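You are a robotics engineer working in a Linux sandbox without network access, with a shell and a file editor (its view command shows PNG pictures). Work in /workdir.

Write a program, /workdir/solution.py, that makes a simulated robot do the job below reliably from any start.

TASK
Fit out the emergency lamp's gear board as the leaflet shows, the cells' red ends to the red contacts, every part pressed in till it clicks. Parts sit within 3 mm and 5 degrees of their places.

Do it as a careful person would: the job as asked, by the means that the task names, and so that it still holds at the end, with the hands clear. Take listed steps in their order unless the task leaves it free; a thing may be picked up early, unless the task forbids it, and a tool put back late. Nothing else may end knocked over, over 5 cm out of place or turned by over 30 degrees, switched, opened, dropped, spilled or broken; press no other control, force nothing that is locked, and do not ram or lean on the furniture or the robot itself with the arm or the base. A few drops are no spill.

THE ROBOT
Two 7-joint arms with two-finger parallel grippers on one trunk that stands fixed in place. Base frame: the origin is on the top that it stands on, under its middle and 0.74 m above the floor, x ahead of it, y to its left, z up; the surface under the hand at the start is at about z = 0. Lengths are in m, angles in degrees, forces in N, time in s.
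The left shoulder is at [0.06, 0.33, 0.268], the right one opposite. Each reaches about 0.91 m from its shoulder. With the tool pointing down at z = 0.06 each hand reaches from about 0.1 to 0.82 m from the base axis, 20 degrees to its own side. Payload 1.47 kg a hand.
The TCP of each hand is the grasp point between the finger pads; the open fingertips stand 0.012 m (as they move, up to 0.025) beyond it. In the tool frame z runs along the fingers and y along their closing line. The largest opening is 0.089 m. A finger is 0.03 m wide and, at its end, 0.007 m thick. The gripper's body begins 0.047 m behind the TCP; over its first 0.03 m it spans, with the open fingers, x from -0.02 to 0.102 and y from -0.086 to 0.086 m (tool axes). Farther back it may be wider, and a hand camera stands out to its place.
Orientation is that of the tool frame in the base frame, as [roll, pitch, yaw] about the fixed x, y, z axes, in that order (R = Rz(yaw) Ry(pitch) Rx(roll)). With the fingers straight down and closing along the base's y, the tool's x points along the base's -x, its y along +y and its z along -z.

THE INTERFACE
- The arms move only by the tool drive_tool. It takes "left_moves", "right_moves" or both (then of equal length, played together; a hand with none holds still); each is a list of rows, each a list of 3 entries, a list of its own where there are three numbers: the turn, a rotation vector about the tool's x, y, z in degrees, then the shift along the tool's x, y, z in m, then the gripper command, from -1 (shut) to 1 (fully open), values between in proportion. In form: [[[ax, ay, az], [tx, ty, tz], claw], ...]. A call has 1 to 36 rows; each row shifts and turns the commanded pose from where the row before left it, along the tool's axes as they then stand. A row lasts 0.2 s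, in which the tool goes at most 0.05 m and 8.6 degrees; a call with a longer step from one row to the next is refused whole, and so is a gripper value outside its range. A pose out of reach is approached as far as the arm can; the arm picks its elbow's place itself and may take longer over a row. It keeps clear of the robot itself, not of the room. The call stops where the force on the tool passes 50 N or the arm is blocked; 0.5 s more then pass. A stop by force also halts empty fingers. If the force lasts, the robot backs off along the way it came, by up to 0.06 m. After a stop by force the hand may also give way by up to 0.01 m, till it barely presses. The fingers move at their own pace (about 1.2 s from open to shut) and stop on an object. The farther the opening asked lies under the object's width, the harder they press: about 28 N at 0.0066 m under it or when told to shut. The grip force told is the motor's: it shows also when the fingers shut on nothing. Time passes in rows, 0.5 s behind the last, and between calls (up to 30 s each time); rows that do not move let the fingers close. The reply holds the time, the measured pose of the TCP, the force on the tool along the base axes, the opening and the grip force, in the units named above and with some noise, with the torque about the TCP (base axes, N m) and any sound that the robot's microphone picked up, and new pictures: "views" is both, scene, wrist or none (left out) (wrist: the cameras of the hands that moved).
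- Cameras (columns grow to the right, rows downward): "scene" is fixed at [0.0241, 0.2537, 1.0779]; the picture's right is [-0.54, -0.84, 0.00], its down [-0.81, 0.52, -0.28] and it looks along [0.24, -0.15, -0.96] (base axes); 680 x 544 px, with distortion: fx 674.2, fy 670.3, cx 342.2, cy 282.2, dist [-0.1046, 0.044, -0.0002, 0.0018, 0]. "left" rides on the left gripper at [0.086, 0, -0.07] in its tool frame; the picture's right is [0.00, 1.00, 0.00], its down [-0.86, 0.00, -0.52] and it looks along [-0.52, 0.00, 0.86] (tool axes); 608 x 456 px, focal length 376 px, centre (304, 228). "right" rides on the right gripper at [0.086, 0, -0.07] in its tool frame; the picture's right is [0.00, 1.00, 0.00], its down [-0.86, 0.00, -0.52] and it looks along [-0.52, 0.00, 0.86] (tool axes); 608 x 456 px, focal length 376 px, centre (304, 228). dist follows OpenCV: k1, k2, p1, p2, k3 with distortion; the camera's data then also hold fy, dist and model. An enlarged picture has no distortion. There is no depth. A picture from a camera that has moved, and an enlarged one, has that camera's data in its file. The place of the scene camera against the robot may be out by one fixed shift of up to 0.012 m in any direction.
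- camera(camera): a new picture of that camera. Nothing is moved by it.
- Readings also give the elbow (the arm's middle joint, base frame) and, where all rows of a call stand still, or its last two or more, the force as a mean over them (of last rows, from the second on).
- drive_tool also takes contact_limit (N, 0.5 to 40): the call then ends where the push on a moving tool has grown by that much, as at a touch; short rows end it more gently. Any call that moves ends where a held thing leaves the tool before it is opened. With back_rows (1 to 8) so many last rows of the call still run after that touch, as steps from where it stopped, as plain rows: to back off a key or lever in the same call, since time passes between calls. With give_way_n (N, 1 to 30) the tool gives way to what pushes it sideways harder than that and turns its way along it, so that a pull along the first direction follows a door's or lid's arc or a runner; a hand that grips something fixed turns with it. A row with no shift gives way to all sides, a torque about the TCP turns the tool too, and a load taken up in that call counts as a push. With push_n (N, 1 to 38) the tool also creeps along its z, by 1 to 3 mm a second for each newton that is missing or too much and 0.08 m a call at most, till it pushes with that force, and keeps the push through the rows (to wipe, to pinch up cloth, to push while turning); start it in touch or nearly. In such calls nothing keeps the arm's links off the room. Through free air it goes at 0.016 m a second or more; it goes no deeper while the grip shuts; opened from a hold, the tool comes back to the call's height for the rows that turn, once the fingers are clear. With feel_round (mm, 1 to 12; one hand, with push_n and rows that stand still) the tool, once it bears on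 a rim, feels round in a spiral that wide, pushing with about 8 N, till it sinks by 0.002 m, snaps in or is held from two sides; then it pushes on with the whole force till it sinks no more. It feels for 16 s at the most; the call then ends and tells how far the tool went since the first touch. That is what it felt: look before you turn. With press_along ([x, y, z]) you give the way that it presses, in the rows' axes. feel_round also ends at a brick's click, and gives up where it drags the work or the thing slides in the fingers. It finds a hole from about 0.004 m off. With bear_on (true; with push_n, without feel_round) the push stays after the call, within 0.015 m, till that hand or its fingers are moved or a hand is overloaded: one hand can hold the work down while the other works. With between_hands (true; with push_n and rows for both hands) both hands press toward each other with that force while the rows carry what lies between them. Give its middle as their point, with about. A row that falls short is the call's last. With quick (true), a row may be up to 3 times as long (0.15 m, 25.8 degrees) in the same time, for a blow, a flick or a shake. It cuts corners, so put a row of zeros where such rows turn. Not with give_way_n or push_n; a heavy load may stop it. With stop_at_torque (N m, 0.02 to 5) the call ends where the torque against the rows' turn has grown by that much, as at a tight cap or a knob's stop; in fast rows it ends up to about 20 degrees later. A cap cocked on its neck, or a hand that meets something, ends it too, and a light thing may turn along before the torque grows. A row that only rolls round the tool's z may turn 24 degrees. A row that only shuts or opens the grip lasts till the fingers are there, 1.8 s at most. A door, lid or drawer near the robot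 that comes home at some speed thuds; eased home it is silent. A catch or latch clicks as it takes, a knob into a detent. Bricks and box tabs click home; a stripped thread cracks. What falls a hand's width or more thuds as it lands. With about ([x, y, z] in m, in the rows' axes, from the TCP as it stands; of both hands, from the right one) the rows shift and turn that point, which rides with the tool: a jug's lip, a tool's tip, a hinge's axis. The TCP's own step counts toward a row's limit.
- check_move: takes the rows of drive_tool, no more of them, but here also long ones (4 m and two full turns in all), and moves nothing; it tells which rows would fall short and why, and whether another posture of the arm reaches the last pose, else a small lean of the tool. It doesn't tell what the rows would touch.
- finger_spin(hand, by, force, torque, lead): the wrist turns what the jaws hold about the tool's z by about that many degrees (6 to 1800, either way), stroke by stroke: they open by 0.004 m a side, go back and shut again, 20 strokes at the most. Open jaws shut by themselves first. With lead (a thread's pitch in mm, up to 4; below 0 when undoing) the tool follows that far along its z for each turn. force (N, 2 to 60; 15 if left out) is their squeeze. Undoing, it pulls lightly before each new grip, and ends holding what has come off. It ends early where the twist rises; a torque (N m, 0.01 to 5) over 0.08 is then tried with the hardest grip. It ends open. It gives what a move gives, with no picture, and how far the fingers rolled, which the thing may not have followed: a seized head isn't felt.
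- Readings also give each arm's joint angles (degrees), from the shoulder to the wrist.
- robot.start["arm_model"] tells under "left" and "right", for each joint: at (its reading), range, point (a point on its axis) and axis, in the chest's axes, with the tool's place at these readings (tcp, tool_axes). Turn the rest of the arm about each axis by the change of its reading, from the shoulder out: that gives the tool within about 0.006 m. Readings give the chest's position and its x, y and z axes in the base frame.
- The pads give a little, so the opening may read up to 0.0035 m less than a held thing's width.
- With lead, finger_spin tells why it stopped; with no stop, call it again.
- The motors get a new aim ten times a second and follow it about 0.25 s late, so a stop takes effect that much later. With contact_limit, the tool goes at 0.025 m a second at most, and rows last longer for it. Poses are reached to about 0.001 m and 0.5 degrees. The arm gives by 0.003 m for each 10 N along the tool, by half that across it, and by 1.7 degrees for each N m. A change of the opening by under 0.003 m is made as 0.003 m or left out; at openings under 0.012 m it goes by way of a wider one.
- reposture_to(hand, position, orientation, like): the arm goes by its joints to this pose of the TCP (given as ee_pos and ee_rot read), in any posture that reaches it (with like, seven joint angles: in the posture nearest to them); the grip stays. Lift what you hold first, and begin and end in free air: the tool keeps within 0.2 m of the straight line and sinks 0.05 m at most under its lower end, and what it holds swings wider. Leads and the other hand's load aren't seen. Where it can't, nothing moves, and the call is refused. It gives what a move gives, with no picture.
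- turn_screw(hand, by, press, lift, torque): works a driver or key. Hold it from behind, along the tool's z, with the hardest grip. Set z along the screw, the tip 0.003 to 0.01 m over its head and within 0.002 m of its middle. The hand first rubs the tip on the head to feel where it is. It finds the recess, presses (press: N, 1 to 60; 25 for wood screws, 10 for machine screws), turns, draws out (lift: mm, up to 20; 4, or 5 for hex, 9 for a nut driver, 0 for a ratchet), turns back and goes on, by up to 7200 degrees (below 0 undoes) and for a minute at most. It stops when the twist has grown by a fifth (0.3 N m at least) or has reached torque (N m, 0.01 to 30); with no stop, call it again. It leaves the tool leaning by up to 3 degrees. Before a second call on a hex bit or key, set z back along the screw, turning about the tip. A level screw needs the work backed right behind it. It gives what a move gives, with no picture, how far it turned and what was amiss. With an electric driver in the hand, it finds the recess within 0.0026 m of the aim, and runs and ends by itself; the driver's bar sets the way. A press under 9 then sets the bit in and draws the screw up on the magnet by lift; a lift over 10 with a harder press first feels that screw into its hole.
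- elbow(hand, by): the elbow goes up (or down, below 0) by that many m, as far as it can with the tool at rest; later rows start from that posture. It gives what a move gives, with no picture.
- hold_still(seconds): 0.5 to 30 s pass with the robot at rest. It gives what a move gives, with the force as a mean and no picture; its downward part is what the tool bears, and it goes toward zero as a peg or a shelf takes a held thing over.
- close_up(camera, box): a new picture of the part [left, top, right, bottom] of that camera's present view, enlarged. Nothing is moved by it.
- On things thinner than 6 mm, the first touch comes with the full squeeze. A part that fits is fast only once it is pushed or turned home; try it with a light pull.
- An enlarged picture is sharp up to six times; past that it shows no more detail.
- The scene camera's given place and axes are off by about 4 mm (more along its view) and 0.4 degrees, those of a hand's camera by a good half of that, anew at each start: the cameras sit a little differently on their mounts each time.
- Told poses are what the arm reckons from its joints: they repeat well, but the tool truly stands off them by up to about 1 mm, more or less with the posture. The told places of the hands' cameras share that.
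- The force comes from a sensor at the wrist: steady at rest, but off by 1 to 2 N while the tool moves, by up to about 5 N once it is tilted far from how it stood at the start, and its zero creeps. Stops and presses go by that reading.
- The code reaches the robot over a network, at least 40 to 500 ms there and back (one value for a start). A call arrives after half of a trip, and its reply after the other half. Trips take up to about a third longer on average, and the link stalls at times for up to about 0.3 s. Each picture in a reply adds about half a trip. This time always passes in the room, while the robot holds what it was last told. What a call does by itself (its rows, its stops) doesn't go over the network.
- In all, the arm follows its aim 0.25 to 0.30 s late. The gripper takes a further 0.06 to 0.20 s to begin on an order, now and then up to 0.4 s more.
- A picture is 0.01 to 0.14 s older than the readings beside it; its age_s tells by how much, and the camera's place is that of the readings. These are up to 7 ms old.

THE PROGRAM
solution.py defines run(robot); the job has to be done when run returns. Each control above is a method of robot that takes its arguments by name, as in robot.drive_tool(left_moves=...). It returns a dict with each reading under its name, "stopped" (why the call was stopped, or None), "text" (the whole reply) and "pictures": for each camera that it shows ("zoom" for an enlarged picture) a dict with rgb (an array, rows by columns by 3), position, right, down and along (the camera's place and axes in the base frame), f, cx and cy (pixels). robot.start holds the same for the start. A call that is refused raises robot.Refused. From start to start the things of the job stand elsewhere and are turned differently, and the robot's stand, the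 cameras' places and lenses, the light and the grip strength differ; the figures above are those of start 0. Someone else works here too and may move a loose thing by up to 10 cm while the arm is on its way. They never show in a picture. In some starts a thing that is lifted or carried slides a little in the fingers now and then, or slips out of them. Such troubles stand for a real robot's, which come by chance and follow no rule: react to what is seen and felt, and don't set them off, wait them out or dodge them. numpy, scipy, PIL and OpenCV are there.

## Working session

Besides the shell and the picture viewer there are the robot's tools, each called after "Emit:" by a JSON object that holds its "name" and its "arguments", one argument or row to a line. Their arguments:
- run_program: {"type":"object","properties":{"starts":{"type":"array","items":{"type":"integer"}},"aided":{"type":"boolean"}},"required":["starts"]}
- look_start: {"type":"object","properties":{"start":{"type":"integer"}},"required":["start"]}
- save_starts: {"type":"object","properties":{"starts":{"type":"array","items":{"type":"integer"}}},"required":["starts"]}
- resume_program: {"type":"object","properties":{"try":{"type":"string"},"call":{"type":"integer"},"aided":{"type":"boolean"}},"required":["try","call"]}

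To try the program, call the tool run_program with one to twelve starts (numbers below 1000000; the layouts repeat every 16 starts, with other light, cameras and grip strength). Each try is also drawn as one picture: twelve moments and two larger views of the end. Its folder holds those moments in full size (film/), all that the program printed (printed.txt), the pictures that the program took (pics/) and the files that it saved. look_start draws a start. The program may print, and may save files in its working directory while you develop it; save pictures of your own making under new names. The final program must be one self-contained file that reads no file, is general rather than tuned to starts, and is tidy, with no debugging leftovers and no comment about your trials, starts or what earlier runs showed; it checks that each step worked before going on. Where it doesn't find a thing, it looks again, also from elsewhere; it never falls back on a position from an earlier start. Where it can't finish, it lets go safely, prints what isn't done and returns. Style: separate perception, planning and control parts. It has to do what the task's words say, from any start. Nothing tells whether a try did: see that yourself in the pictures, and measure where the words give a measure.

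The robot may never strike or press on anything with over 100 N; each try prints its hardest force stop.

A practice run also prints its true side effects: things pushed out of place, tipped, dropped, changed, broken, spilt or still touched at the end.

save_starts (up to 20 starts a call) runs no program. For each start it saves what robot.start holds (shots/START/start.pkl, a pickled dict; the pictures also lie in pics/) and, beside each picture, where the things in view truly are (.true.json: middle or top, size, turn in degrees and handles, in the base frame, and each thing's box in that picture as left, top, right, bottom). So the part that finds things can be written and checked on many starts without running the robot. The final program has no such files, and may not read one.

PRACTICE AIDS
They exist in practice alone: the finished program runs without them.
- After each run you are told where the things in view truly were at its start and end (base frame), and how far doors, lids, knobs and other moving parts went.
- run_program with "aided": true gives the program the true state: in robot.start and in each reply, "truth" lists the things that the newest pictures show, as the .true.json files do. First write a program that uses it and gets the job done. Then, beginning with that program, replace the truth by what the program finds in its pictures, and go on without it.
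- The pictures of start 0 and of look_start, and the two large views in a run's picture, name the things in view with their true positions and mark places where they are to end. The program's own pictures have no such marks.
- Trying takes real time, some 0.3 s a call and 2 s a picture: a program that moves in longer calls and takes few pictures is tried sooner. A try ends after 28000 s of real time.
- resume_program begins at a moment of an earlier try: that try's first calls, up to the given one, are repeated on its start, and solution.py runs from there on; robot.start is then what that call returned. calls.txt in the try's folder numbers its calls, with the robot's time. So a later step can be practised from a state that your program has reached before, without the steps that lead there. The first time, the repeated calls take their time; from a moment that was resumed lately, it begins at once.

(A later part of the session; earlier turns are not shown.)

View /workdir/pics/m0.png

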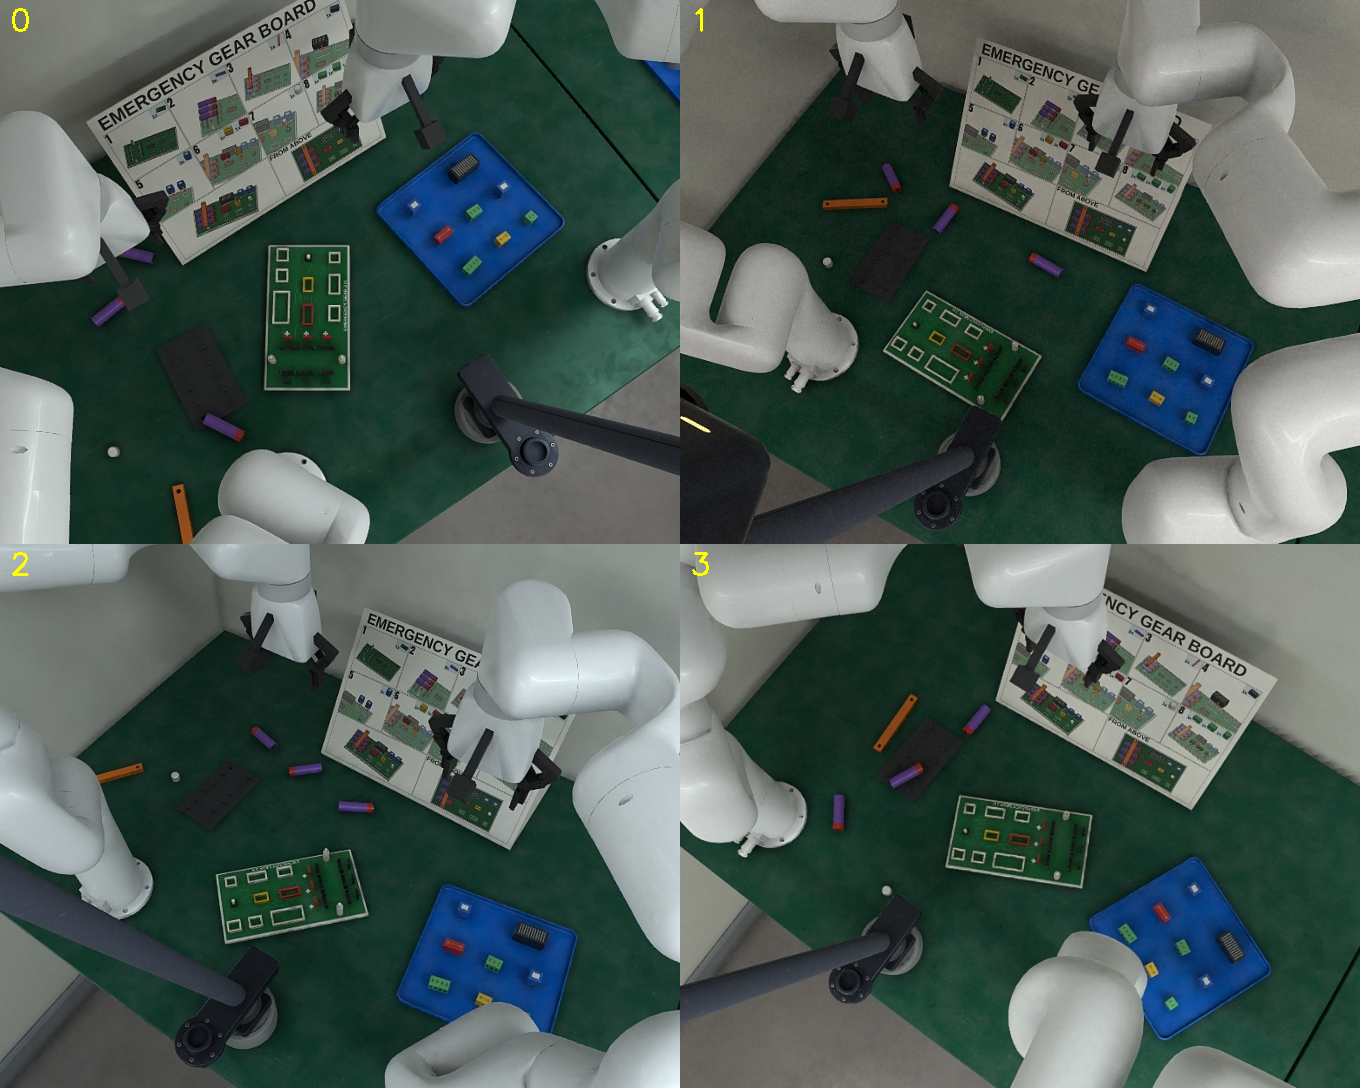

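View /workdir/pics/m1.png

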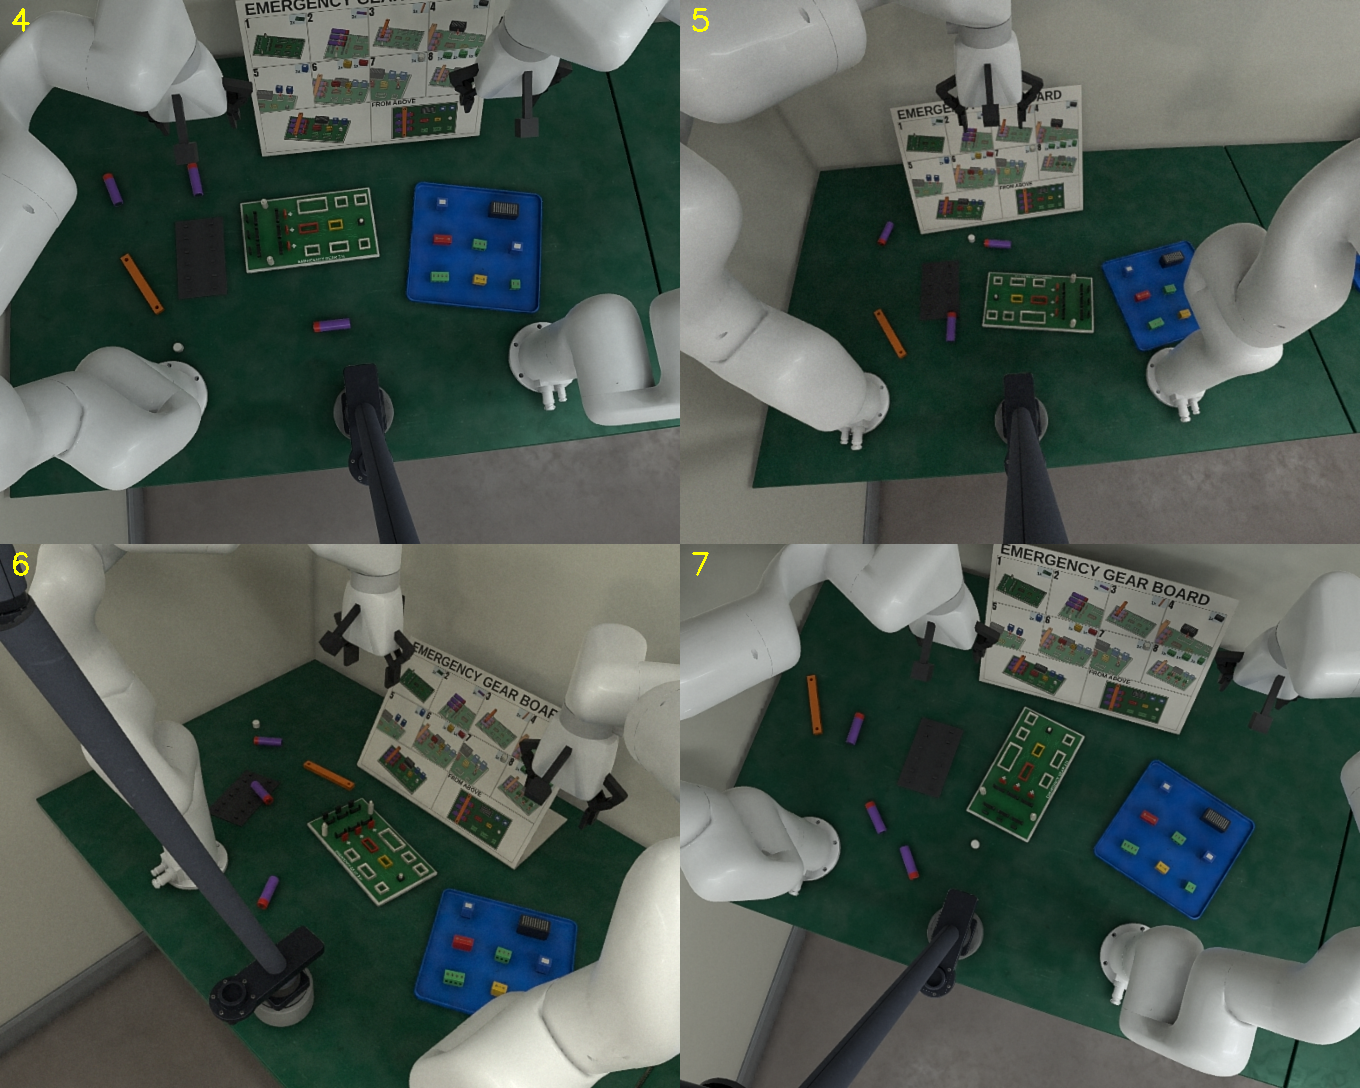

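View /workdir/pics/m2.png

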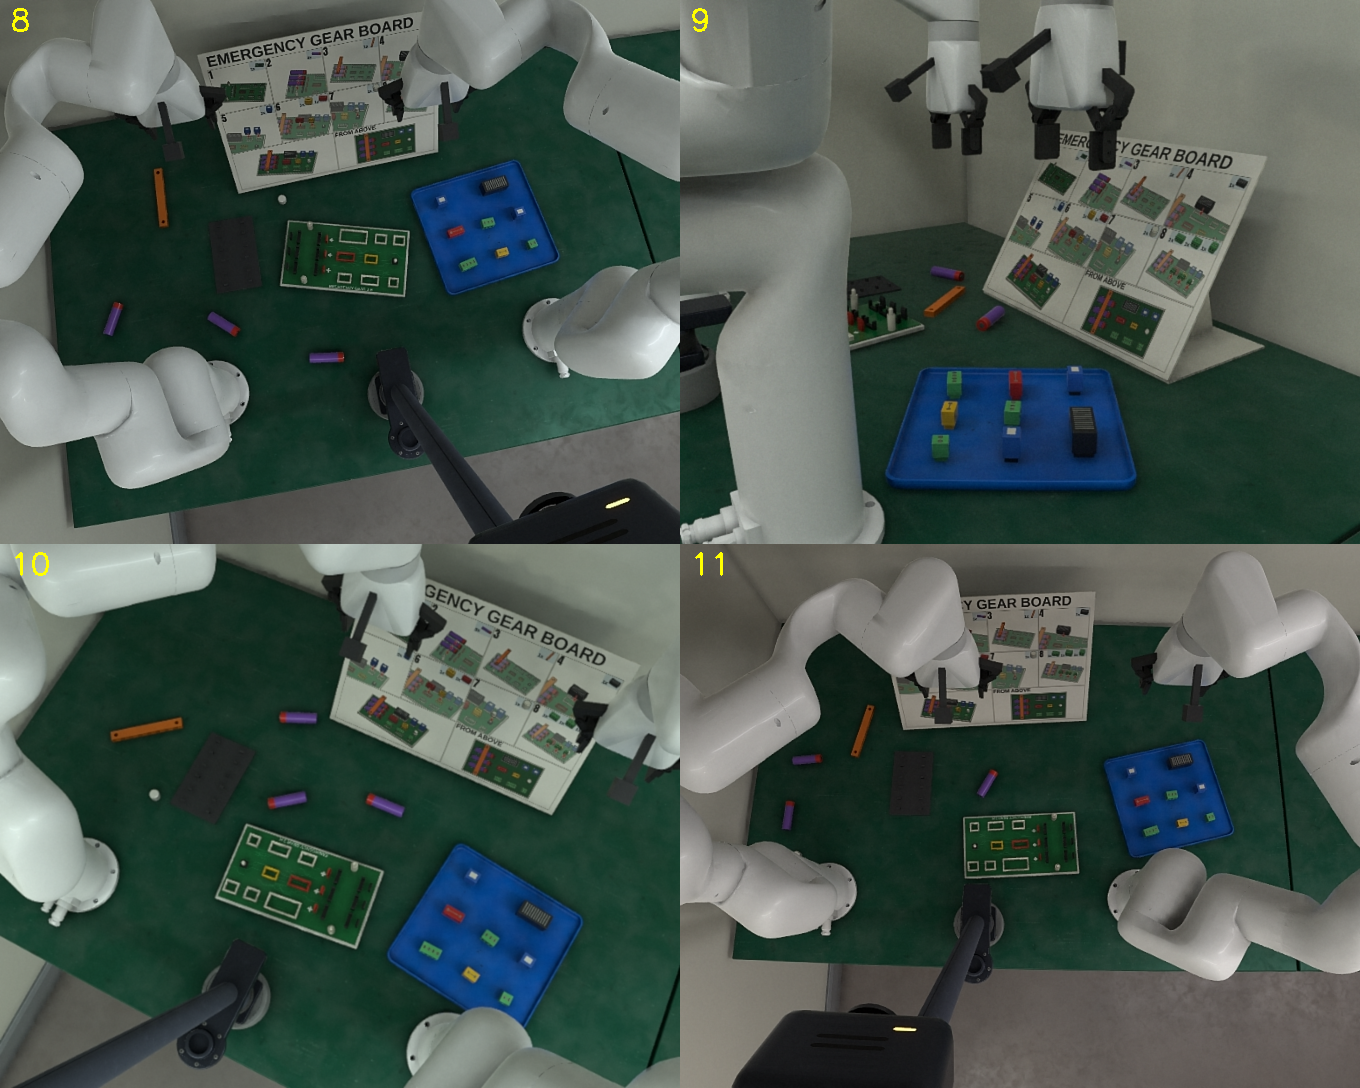

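View /workdir/pics/m3.png

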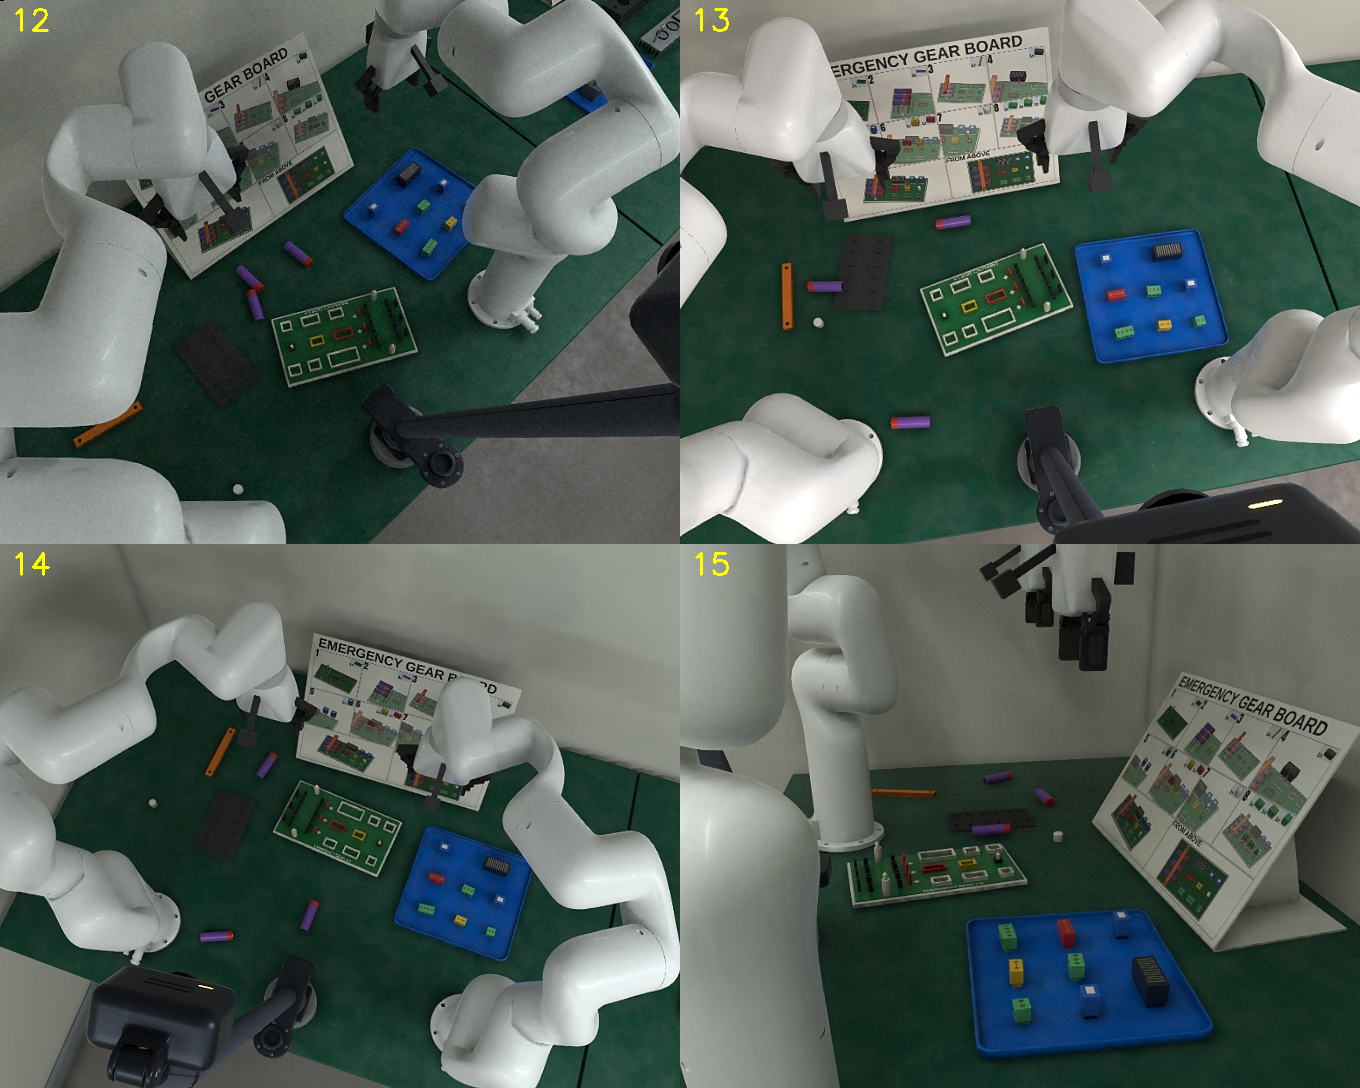

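```bash
cd /workdir; cat > solution.py <<'EOF'
import numpy as np, os, pickle, time
from scipy.spatial.transform import Rotation as Rot

def pose(r, h):
    return np.array(r[h+'_ee_pos']), Rot.from_euler('xyz', r[h+'_ee_rot'], degrees=True)

def down(yaw, pitch=0):
    return Rot.from_euler('xyz', [180, pitch, 180+yaw], degrees=True)

def rows_to(p0, R0, p1, R1, claw, step=0.04, astep=8):
    rv = (R0.inv()*R1).as_rotvec()
    n = int(max(1, np.ceil(np.linalg.norm(p1-p0)/step), np.ceil(np.degrees(np.linalg.norm(rv))/astep)))
    rows=[]; R=R0
    for i in range(n):
        rows.append([np.degrees(rv/n).tolist(), R.inv().apply((p1-p0)/n).tolist(), claw])
        R = R*Rot.from_rotvec(rv/n)
    return rows

def run(robot):
    print(os.getcwd(), os.listdir('.'), os.path.exists('/workdir/shots'))
    st = {'r': robot.start}
    def go(h, p, R, claw=1, views='wrist'):
        p0, R0 = pose(st['r'], h)
        rows = rows_to(p0, R0, np.array(p), R, claw)
        r = robot.drive_tool(**{h+'_moves': rows}, views=views)
        st['r'] = r
        print(r['text'])
        return r
    # start 4
    go('right', [0.35,-0.3,0.3], down(0))
    go('left', [0.35,0.3,0.3], down(0))
    r = robot.camera(camera='scene')
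    print(r.keys())
    for box in ([230,0,360,100],[350,0,490,100],[240,60,370,160],[360,60,490,160]):
        r = robot.close_up(camera='scene', box=box)
        print({k:(v.shape if hasattr(v,'shape') else v) for k,v in r['pictures']['zoom'].items()})
    go('right', [0.35,-0.074,0.25], down(0,-30))
    for box in ([100,40,304,200],[304,40,508,200],[100,180,304,340],[304,180,508,340]):
        r = robot.close_up(camera='right', box=box)
    go('right', [0.3,-0.24,0.12], down(0))
    go('left', [0.341,0.061,0.12], down(0))
    for box in ([100,40,304,200],[304,40,508,200],[100,180,304,340],[304,180,508,340]):
        r = robot.close_up(camera='left', box=box)
    for box in ([100,40,304,200],[304,40,508,200],[100,180,304,340],[304,180,508,340]):
        r = robot.close_up(camera='right', box=box)
EOF
```

```text
(no output)
```

Emit:
{"name": "run_program", "arguments": {
  "starts": [4],
  "aided": true
}}

```text
start 4: the program ran to its end; ended at 13 s after 22 calls; force stops 0; side effects: none; picture: runs/002_start4/film.png
truly, at the start (base frame, m): gear board middle [0.341, 0.061, 0.022], turned -89.0 degrees; charger module middle [0.335, -0.299, 0.019], turned -102.0 degrees; plug-in relay middle [0.359, -0.186, 0.019], turned -101.0 degrees; plug-in relay middle [0.261, -0.308, 0.019], turned -104.0 degrees; mains fuse middle [0.291, -0.178, 0.016], turned -100.0 degrees; battery fuse middle [0.21, -0.234, 0.016], turned -105.0 degrees; narrow terminal block middle [0.194, -0.296, 0.015], turned -98.0 degrees; medium terminal block middle [0.275, -0.244, 0.015], turned -107.0 degrees; wide terminal block middle [0.223, -0.163, 0.015], turned -97.0 degrees; battery cell middle [0.158, 0.038, 0.009], turned 90.0 degrees; battery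 cell middle [0.463, 0.267, 0.009], turned 9.0 degrees; battery cell middle [0.461, 0.426, 0.009], turned 19.0 degrees; cell clamp bar middle [0.271, 0.375, 0.005], turned -61.0 degrees; test button cap middle [0.146, 0.313, 0.007], turned 6.0 degrees; leaflet middle [0.594, -0.074, 0.133], turned -90.0 degrees; component tray middle [0.276, -0.24, 0.006], turned -102.0 degrees
truly, at the end (base frame, m): gear board middle [0.341, 0.061, 0.022], turned -89.0 degrees; charger module middle [0.335, -0.299, 0.019], turned -102.0 degrees; plug-in relay middle [0.359, -0.186, 0.019], turned -101.0 degrees; plug-in relay middle [0.261, -0.308, 0.019], turned -104.0 degrees; mains fuse middle [0.291, -0.178, 0.016], turned -100.0 degrees; battery fuse middle [0.21, -0.234, 0.016], turned -105.0 degrees; narrow terminal block middle [0.194, -0.296, 0.015], turned -98.0 degrees; medium terminal block middle [0.275, -0.244, 0.015], turned -107.0 degrees; wide terminal block middle [0.223, -0.163, 0.015], turned -97.0 degrees; battery cell middle [0.158, 0.038, 0.009], turned 90.0 degrees; battery cell middle [0.463, 0.267, 0.009], turned 9.0 degrees; battery cell middle [0.461, 0.426, 0.009], turned 19.0 degrees; cell clamp bar middle [0.271, 0.375, 0.005], turned -61.0 degrees; test button cap middle [0.146, 0.313, 0.007], turned 6.0 degrees; component tray middle [0.276, -0.24, 0.006], turned -102.0 degrees; cell rack middle [0.31, 0.265, 0.005], turned -90.0 degrees
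0, 3)}
{'position': (3,), 'right': (3,), 'down': (3,), 'along': (3,), 'f': 3110.4, 'cx': -91.6, 'cy': 1173.1, 'age_s': 0.073, 'rgb': (545, 680, 3)}
time_s: 5.8
left_ee_pos: [0.3499, 0.3001, 0.3]
left_ee_rot: [179.9, 0.1, -179.9]
left_contact_force: [-0.3, 0.3, 0.0]
left_torque: [-0.04, -0.05, -0.01]
left_gripper_width: 0.0888
left_gripper_force: 0.0
left_joint angles: [32.1, -40.0, -19.0, 137.5, -12.4, 81.1, -160.6]
left_elbow: [-0.0583, 0.4249, 0.5238]
right_ee_pos: [0.3499, -0.0735, 0.2499]
right_ee_rot: [-179.4, -30.0, 179.8]
right_contact_force: [0.3, -0.5, -0.3]
right_torque: [0.08, 0.06, -0.05]
right_gripper_width: 0.0888
right_gripper_force: 0.1
right_joint angles: [136.3, -27.7, -91.9, 108.9, -5.6, 91.6, -129.6]
right_elbow: [0.196, -0.387, 0.527]
right joints allow a turn about the tool's z of: [320.0, -100.0]
chest position: [0.0001, 0.0, 0.268]
chest axes: [[1.0, 0.0, 0.0], [0.0, 1.0, 0.0], [0.0, 0.0, 1.0]]
time_s: 8.4
left_ee_pos: [0.3499, 0.2999, 0.2999]
left_ee_rot: [180.0, 0.1, -179.8]
left_contact_force: [-0.2, 0.3, 0.1]
left_torque: [-0.05, -0.05, 0.0]
left_gripper_width: 0.0888
left_gripper_force: 0.1
left_joint angles: [32.1, -40.0, -19.1, 137.4, -12.3, 81.1, -160.6]
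left_elbow: [-0.0583, 0.4249, 0.5238]
right_ee_pos: [0.3003, -0.2396, 0.1183]
right_ee_rot: [179.4, 0.1, 179.7]
right_contact_force: [0.2, 0.0, -0.3]
right_torque: [0.01, 0.03, 0.0]
right_gripper_width: 0.0888
right_gripper_force: 0.1
right_joint angles: [69.6, -52.9, -53.0, 164.2, -45.2, 62.7, -124.3]
right_elbow: [0.0241, -0.5459, 0.4701]
right joints allow a turn about the tool's z of: [360.0, -60.0]
chest position: [0.0001, 0.0, 0.268]
chest axes: [[1.0, -0.0001, 0.0], [0.0001, 1.0, 0.0], [0.0, 0.0, 1.0]]
time_s: 10.8
left_ee_pos: [0.3396, 0.0611, 0.1195]
left_ee_rot: [179.8, -0.1, -179.9]
left_contact_force: [-0.5, 0.5, 0.0]
left_torque: [-0.06, -0.08, -0.02]
left_gripper_width: 0.0888
left_gripper_force: 0.1
left_joint angles: [46.7, -5.8, -2.7, 142.9, -0.5, 43.0, -135.5]
left_elbow: [0.0771, 0.315, 0.565]
right_ee_pos: [0.3001, -0.2393, 0.1182]
right_ee_rot: [179.6, -0.1, 179.8]
right_contact_force: [-0.1, 0.1, 0.0]
right_torque: [-0.03, -0.01, -0.01]
right_gripper_width: 0.0888
right_gripper_force: 0.1
right_joint angles: [69.9, -52.7, -53.0, 164.1, -45.0, 62.8, -124.3]
right_elbow: [0.026, -0.545, 0.471]
left joints allow a turn about the tool's z of: [40.0, -310.0]
chest position: [0.0001, 0.0, 0.268]
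chest axes: [[1.0, 0.0, 0.0], [0.0, 1.0, 0.0], [0.0, 0.0, 1.0]]
```

```bash
cd /workdir; ls -R runs/002_start4 | head -80; head -5 runs/002_start4/printed.txt; cat runs/002_start4/calls.txt
```

```text
runs/002_start4:
calls.txt
film
film.png
pics
printed.txt
solution.py

runs/002_start4/film:
00_0s.png
01_0s.png
02_3s.png
03_3s.png
04_3s.png
05_3s.png
06_8s.png
07_8s.png
08_8s.png
09_8s.png
10_13s.png
11_13s.png

runs/002_start4/pics:
000_left.json
000_left.png
000_right.json
000_right.png
000_scene.json
000_scene.png
001_right.json
001_right.png
002_left.json
002_left.png
003_scene.json
003_scene.png
004_zoom.json
004_zoom.png
005_zoom.json
005_zoom.png
006_zoom.json
006_zoom.png
007_zoom.json
007_zoom.png
008_right.json
008_right.png
009_zoom.json
009_zoom.png
010_zoom.json
010_zoom.png
011_zoom.json
011_zoom.png
012_zoom.json
012_zoom.png
013_right.json
013_right.png
015_left.json
015_left.png
016_zoom.json
016_zoom.png
017_zoom.json
017_zoom.png
018_zoom.json
018_zoom.png
019_zoom.json
019_zoom.png
020_zoom.json
020_zoom.png
021_zoom.json
021_zoom.png
022_zoom.json
022_zoom.png
023_zoom.json
023_zoom.png
/workdir/runs/002_start4 ['.link', 'solution.py', 'printed.txt', 'pics'] True
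time_s: 1.2
left_ee_pos: [0.4209, 0.1935, 0.3081]
left_ee_rot: [180.0, 0.1, -179.9]
left_contact_force: [-0.1, 0.2, 0.1]
1 1.2 s drive_tool
2 2.9 s drive_tool
3 3.1 s camera
4 3.3 s close_up
5 3.5 s close_up
6 3.7 s close_up
7 3.8 s close_up
8 5.8 s drive_tool
9 6.0 s close_up
10 6.1 s close_up
11 6.3 s close_up
12 6.5 s close_up
13 8.4 s drive_tool
14 10.8 s drive_tool
15 10.9 s close_up
16 11.1 s close_up
17 11.3 s close_up
18 11.5 s close_up
19 11.9 s close_up
20 12.1 s close_up
21 12.3 s close_up
22 12.5 s close_up
```

```bash
cd /workdir; cat > mont.py <<'EOF'
import sys, cv2, numpy as np
def mont(files, out, cols=2, w=None):
    ims=[cv2.imread(f) for f in files]
    if w: ims=[cv2.resize(i,(w,int(i.shape[0]*w/i.shape[1])),interpolation=cv2.INTER_AREA) for i in ims]
    for i,f in zip(ims,files): cv2.putText(i,f.split('/')[-1][:-4],(4,16),0,0.5,(0,255,255),1)
    H=max(i.shape[0] for i in ims); W=max(i.shape[1] for i in ims)
    rows=(len(ims)+cols-1)//cols
    M=np.zeros((rows*H,cols*W,3),np.uint8)
    for k,i in enumerate(ims): M[k//cols*H:k//cols*H+i.shape[0],k%cols*W:k%cols*W+i.shape[1]]=i
    cv2.imwrite(out,M)
if __name__=='__main__':
    mont(sys.argv[4:],sys.argv[1],int(sys.argv[2]),int(sys.argv[3]) or None)
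EOF
P=runs/002_start4/pics; python3 mont.py pics/a.png 2 0 $P/00[4-7]_zoom.png; python3 mont.py pics/b.png 2 0 $P/009_zoom.png $P/01[0-2]_zoom.png;  python3 mont.py pics/c.png 2 0 $P/01[6-9]_zoom.png; python3 mont.py pics/d.png 2 0 $P/008_right.png $P/013_right.png $P/015_left.png $P/020_zoom.png
```

```text
(no output)
```

View /workdir/pics/a.png

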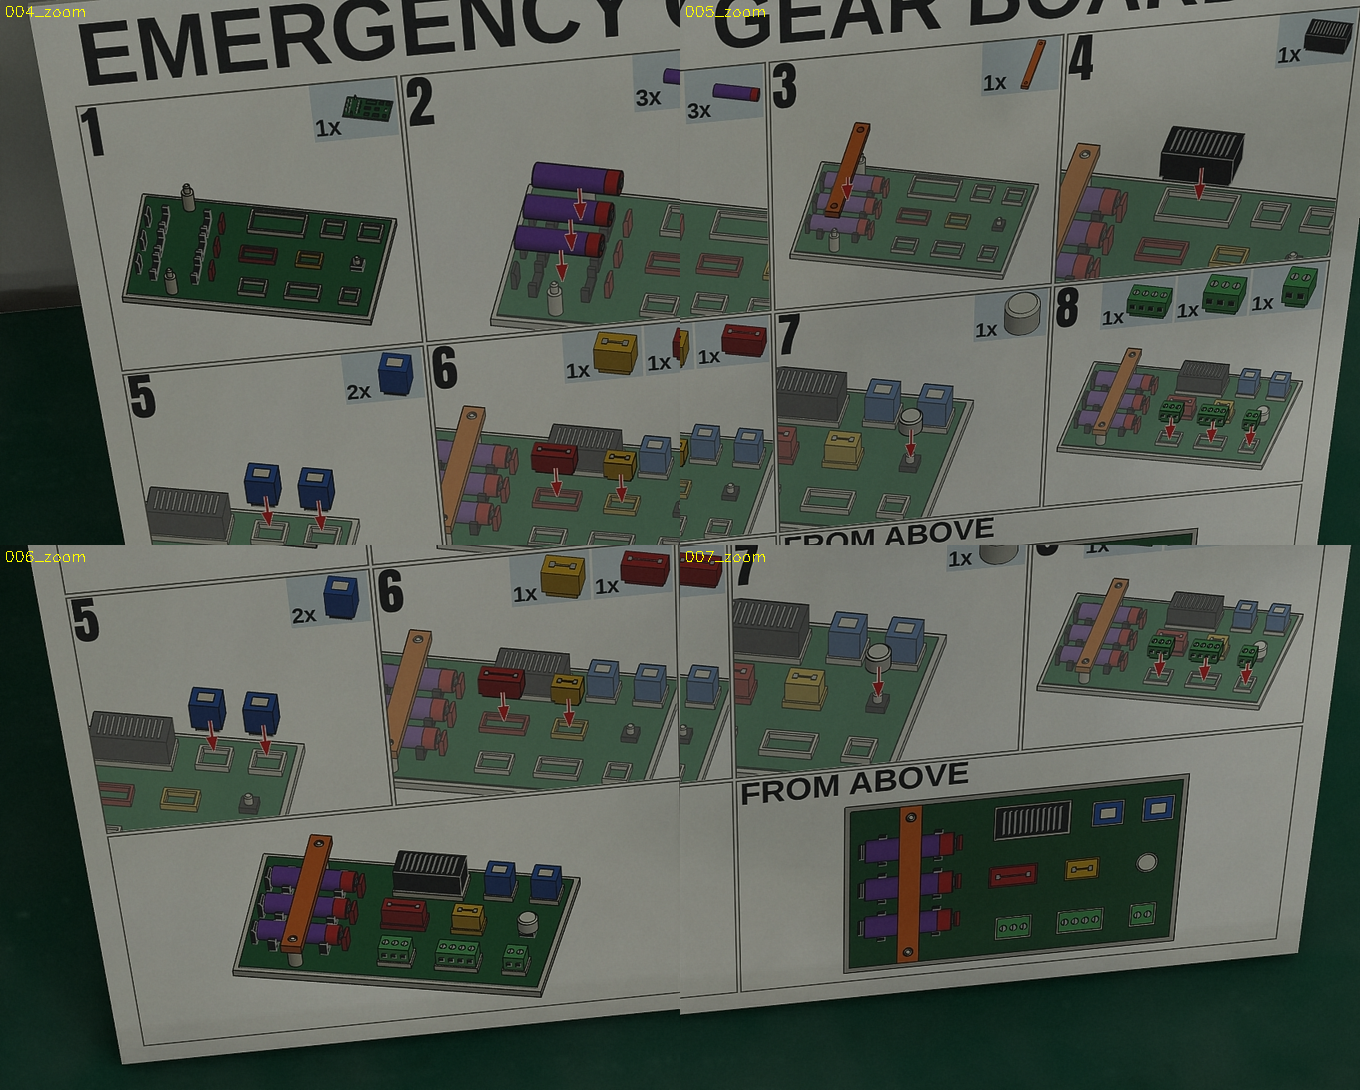

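View /workdir/pics/d.png

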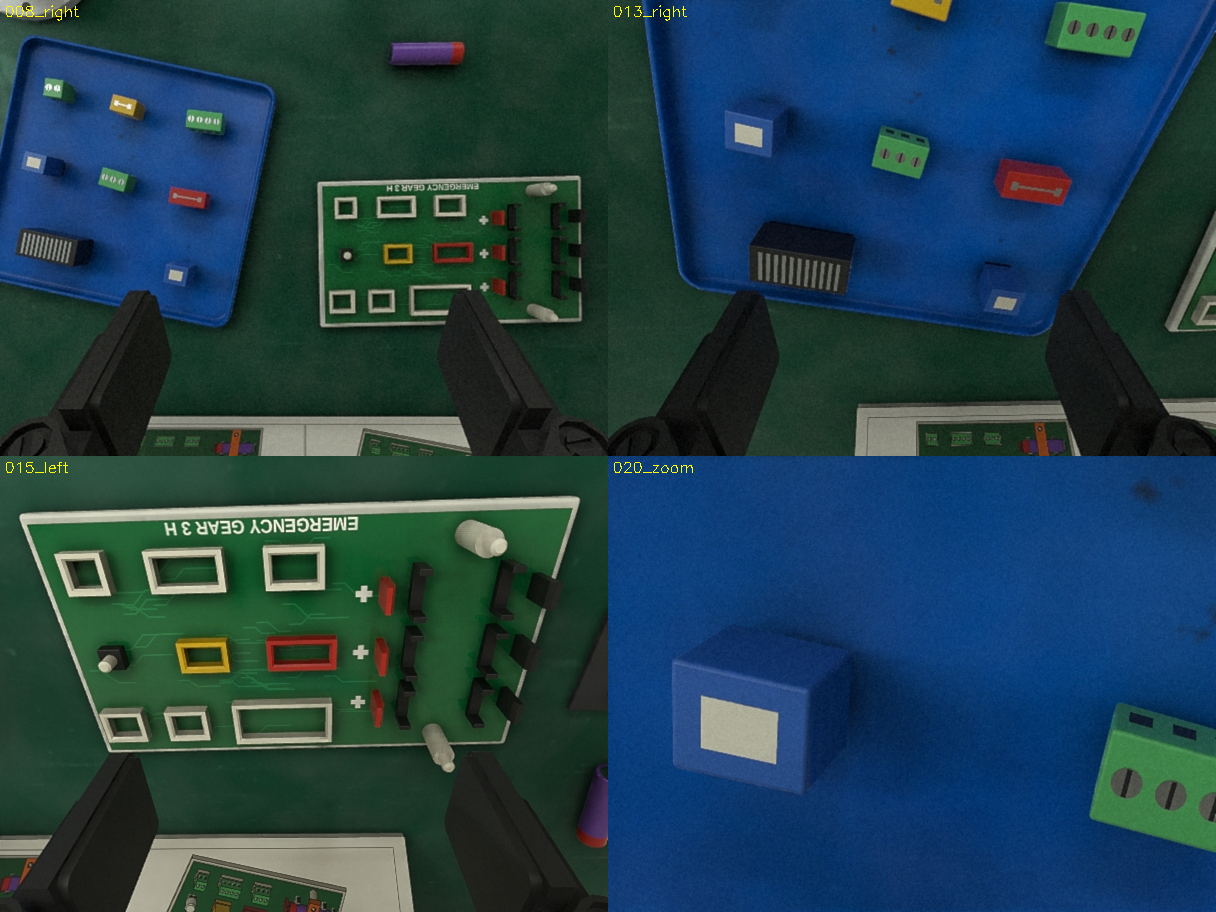

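View /workdir/pics/c.png

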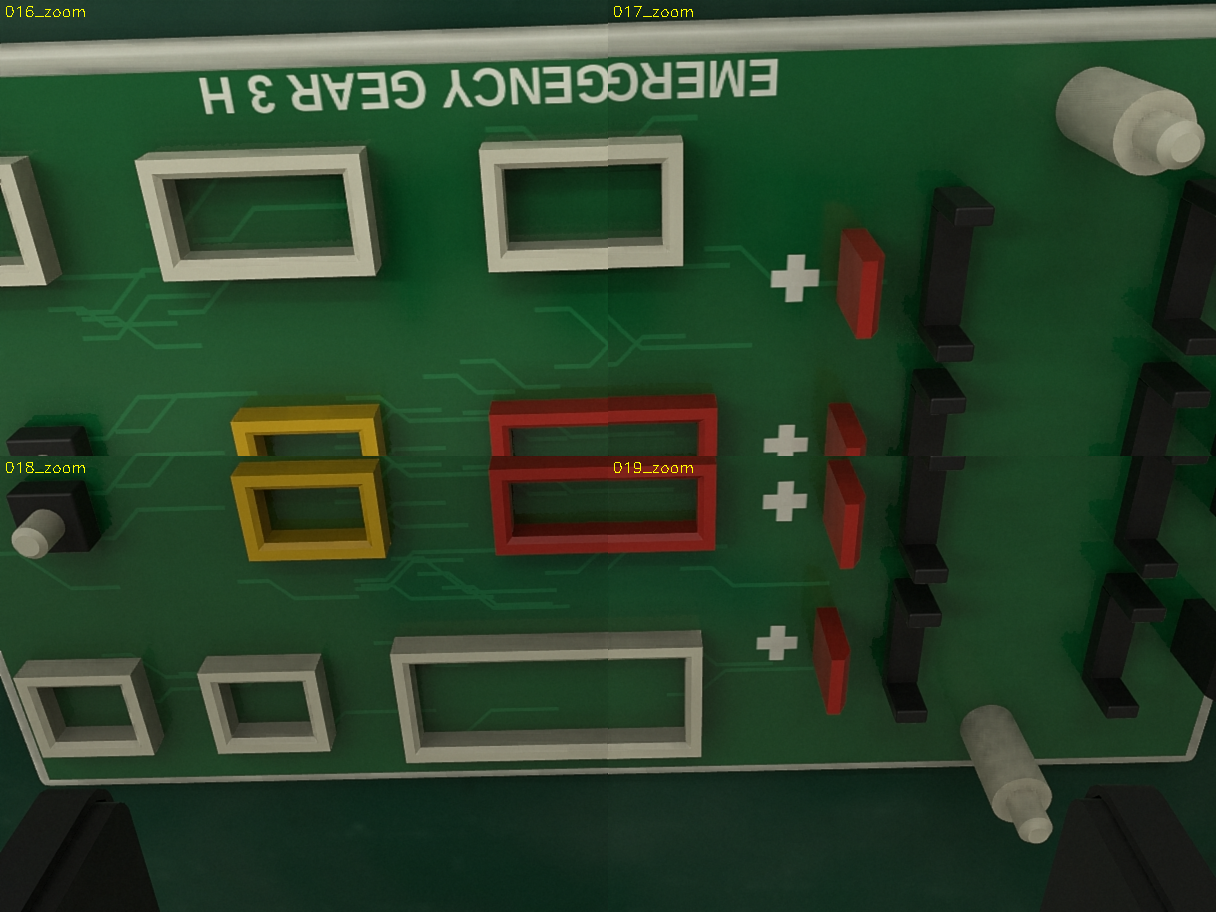

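Emit:
{"name": "look_start", "arguments": {
  "start": 4
}}

```text
time_s: 0.0
left_ee_pos: [0.421, 0.1936, 0.3082]
left_ee_rot: [180.0, 0.1, -179.9]
left_contact_force: [0.0, 0.0, 0.0]
left_torque: [0.0, 0.0, 0.0]
left_gripper_width: 0.0888
left_gripper_force: 0.1
left_joint angles: [38.6, -18.9, -15.2, 122.2, -5.1, 76.1, -154.5]
left_elbow: [0.0319, 0.3699, 0.5619]
right_ee_pos: [0.4277, -0.243, 0.2731]
right_ee_rot: [180.0, 0.0, -180.0]
right_contact_force: [0.0, 0.0, 0.0]
right_torque: [0.0, 0.0, 0.0]
right_gripper_width: 0.0888
right_gripper_force: 0.1
right_joint angles: [91.3, -46.9, -57.8, 125.9, -38.3, 85.1, -132.2]
right_elbow: [0.1092, -0.5238, 0.4891]
chest position: [0.0001, 0.0, 0.268]
chest axes: [[1.0, -0.0002, 0.0], [0.0002, 1.0, 0.0], [0.0, 0.0, 1.0]]
pictures: runs/003_start4/pics/000_scene.png, runs/003_start4/pics/000_right.png, runs/003_start4/pics/000_left.png
```

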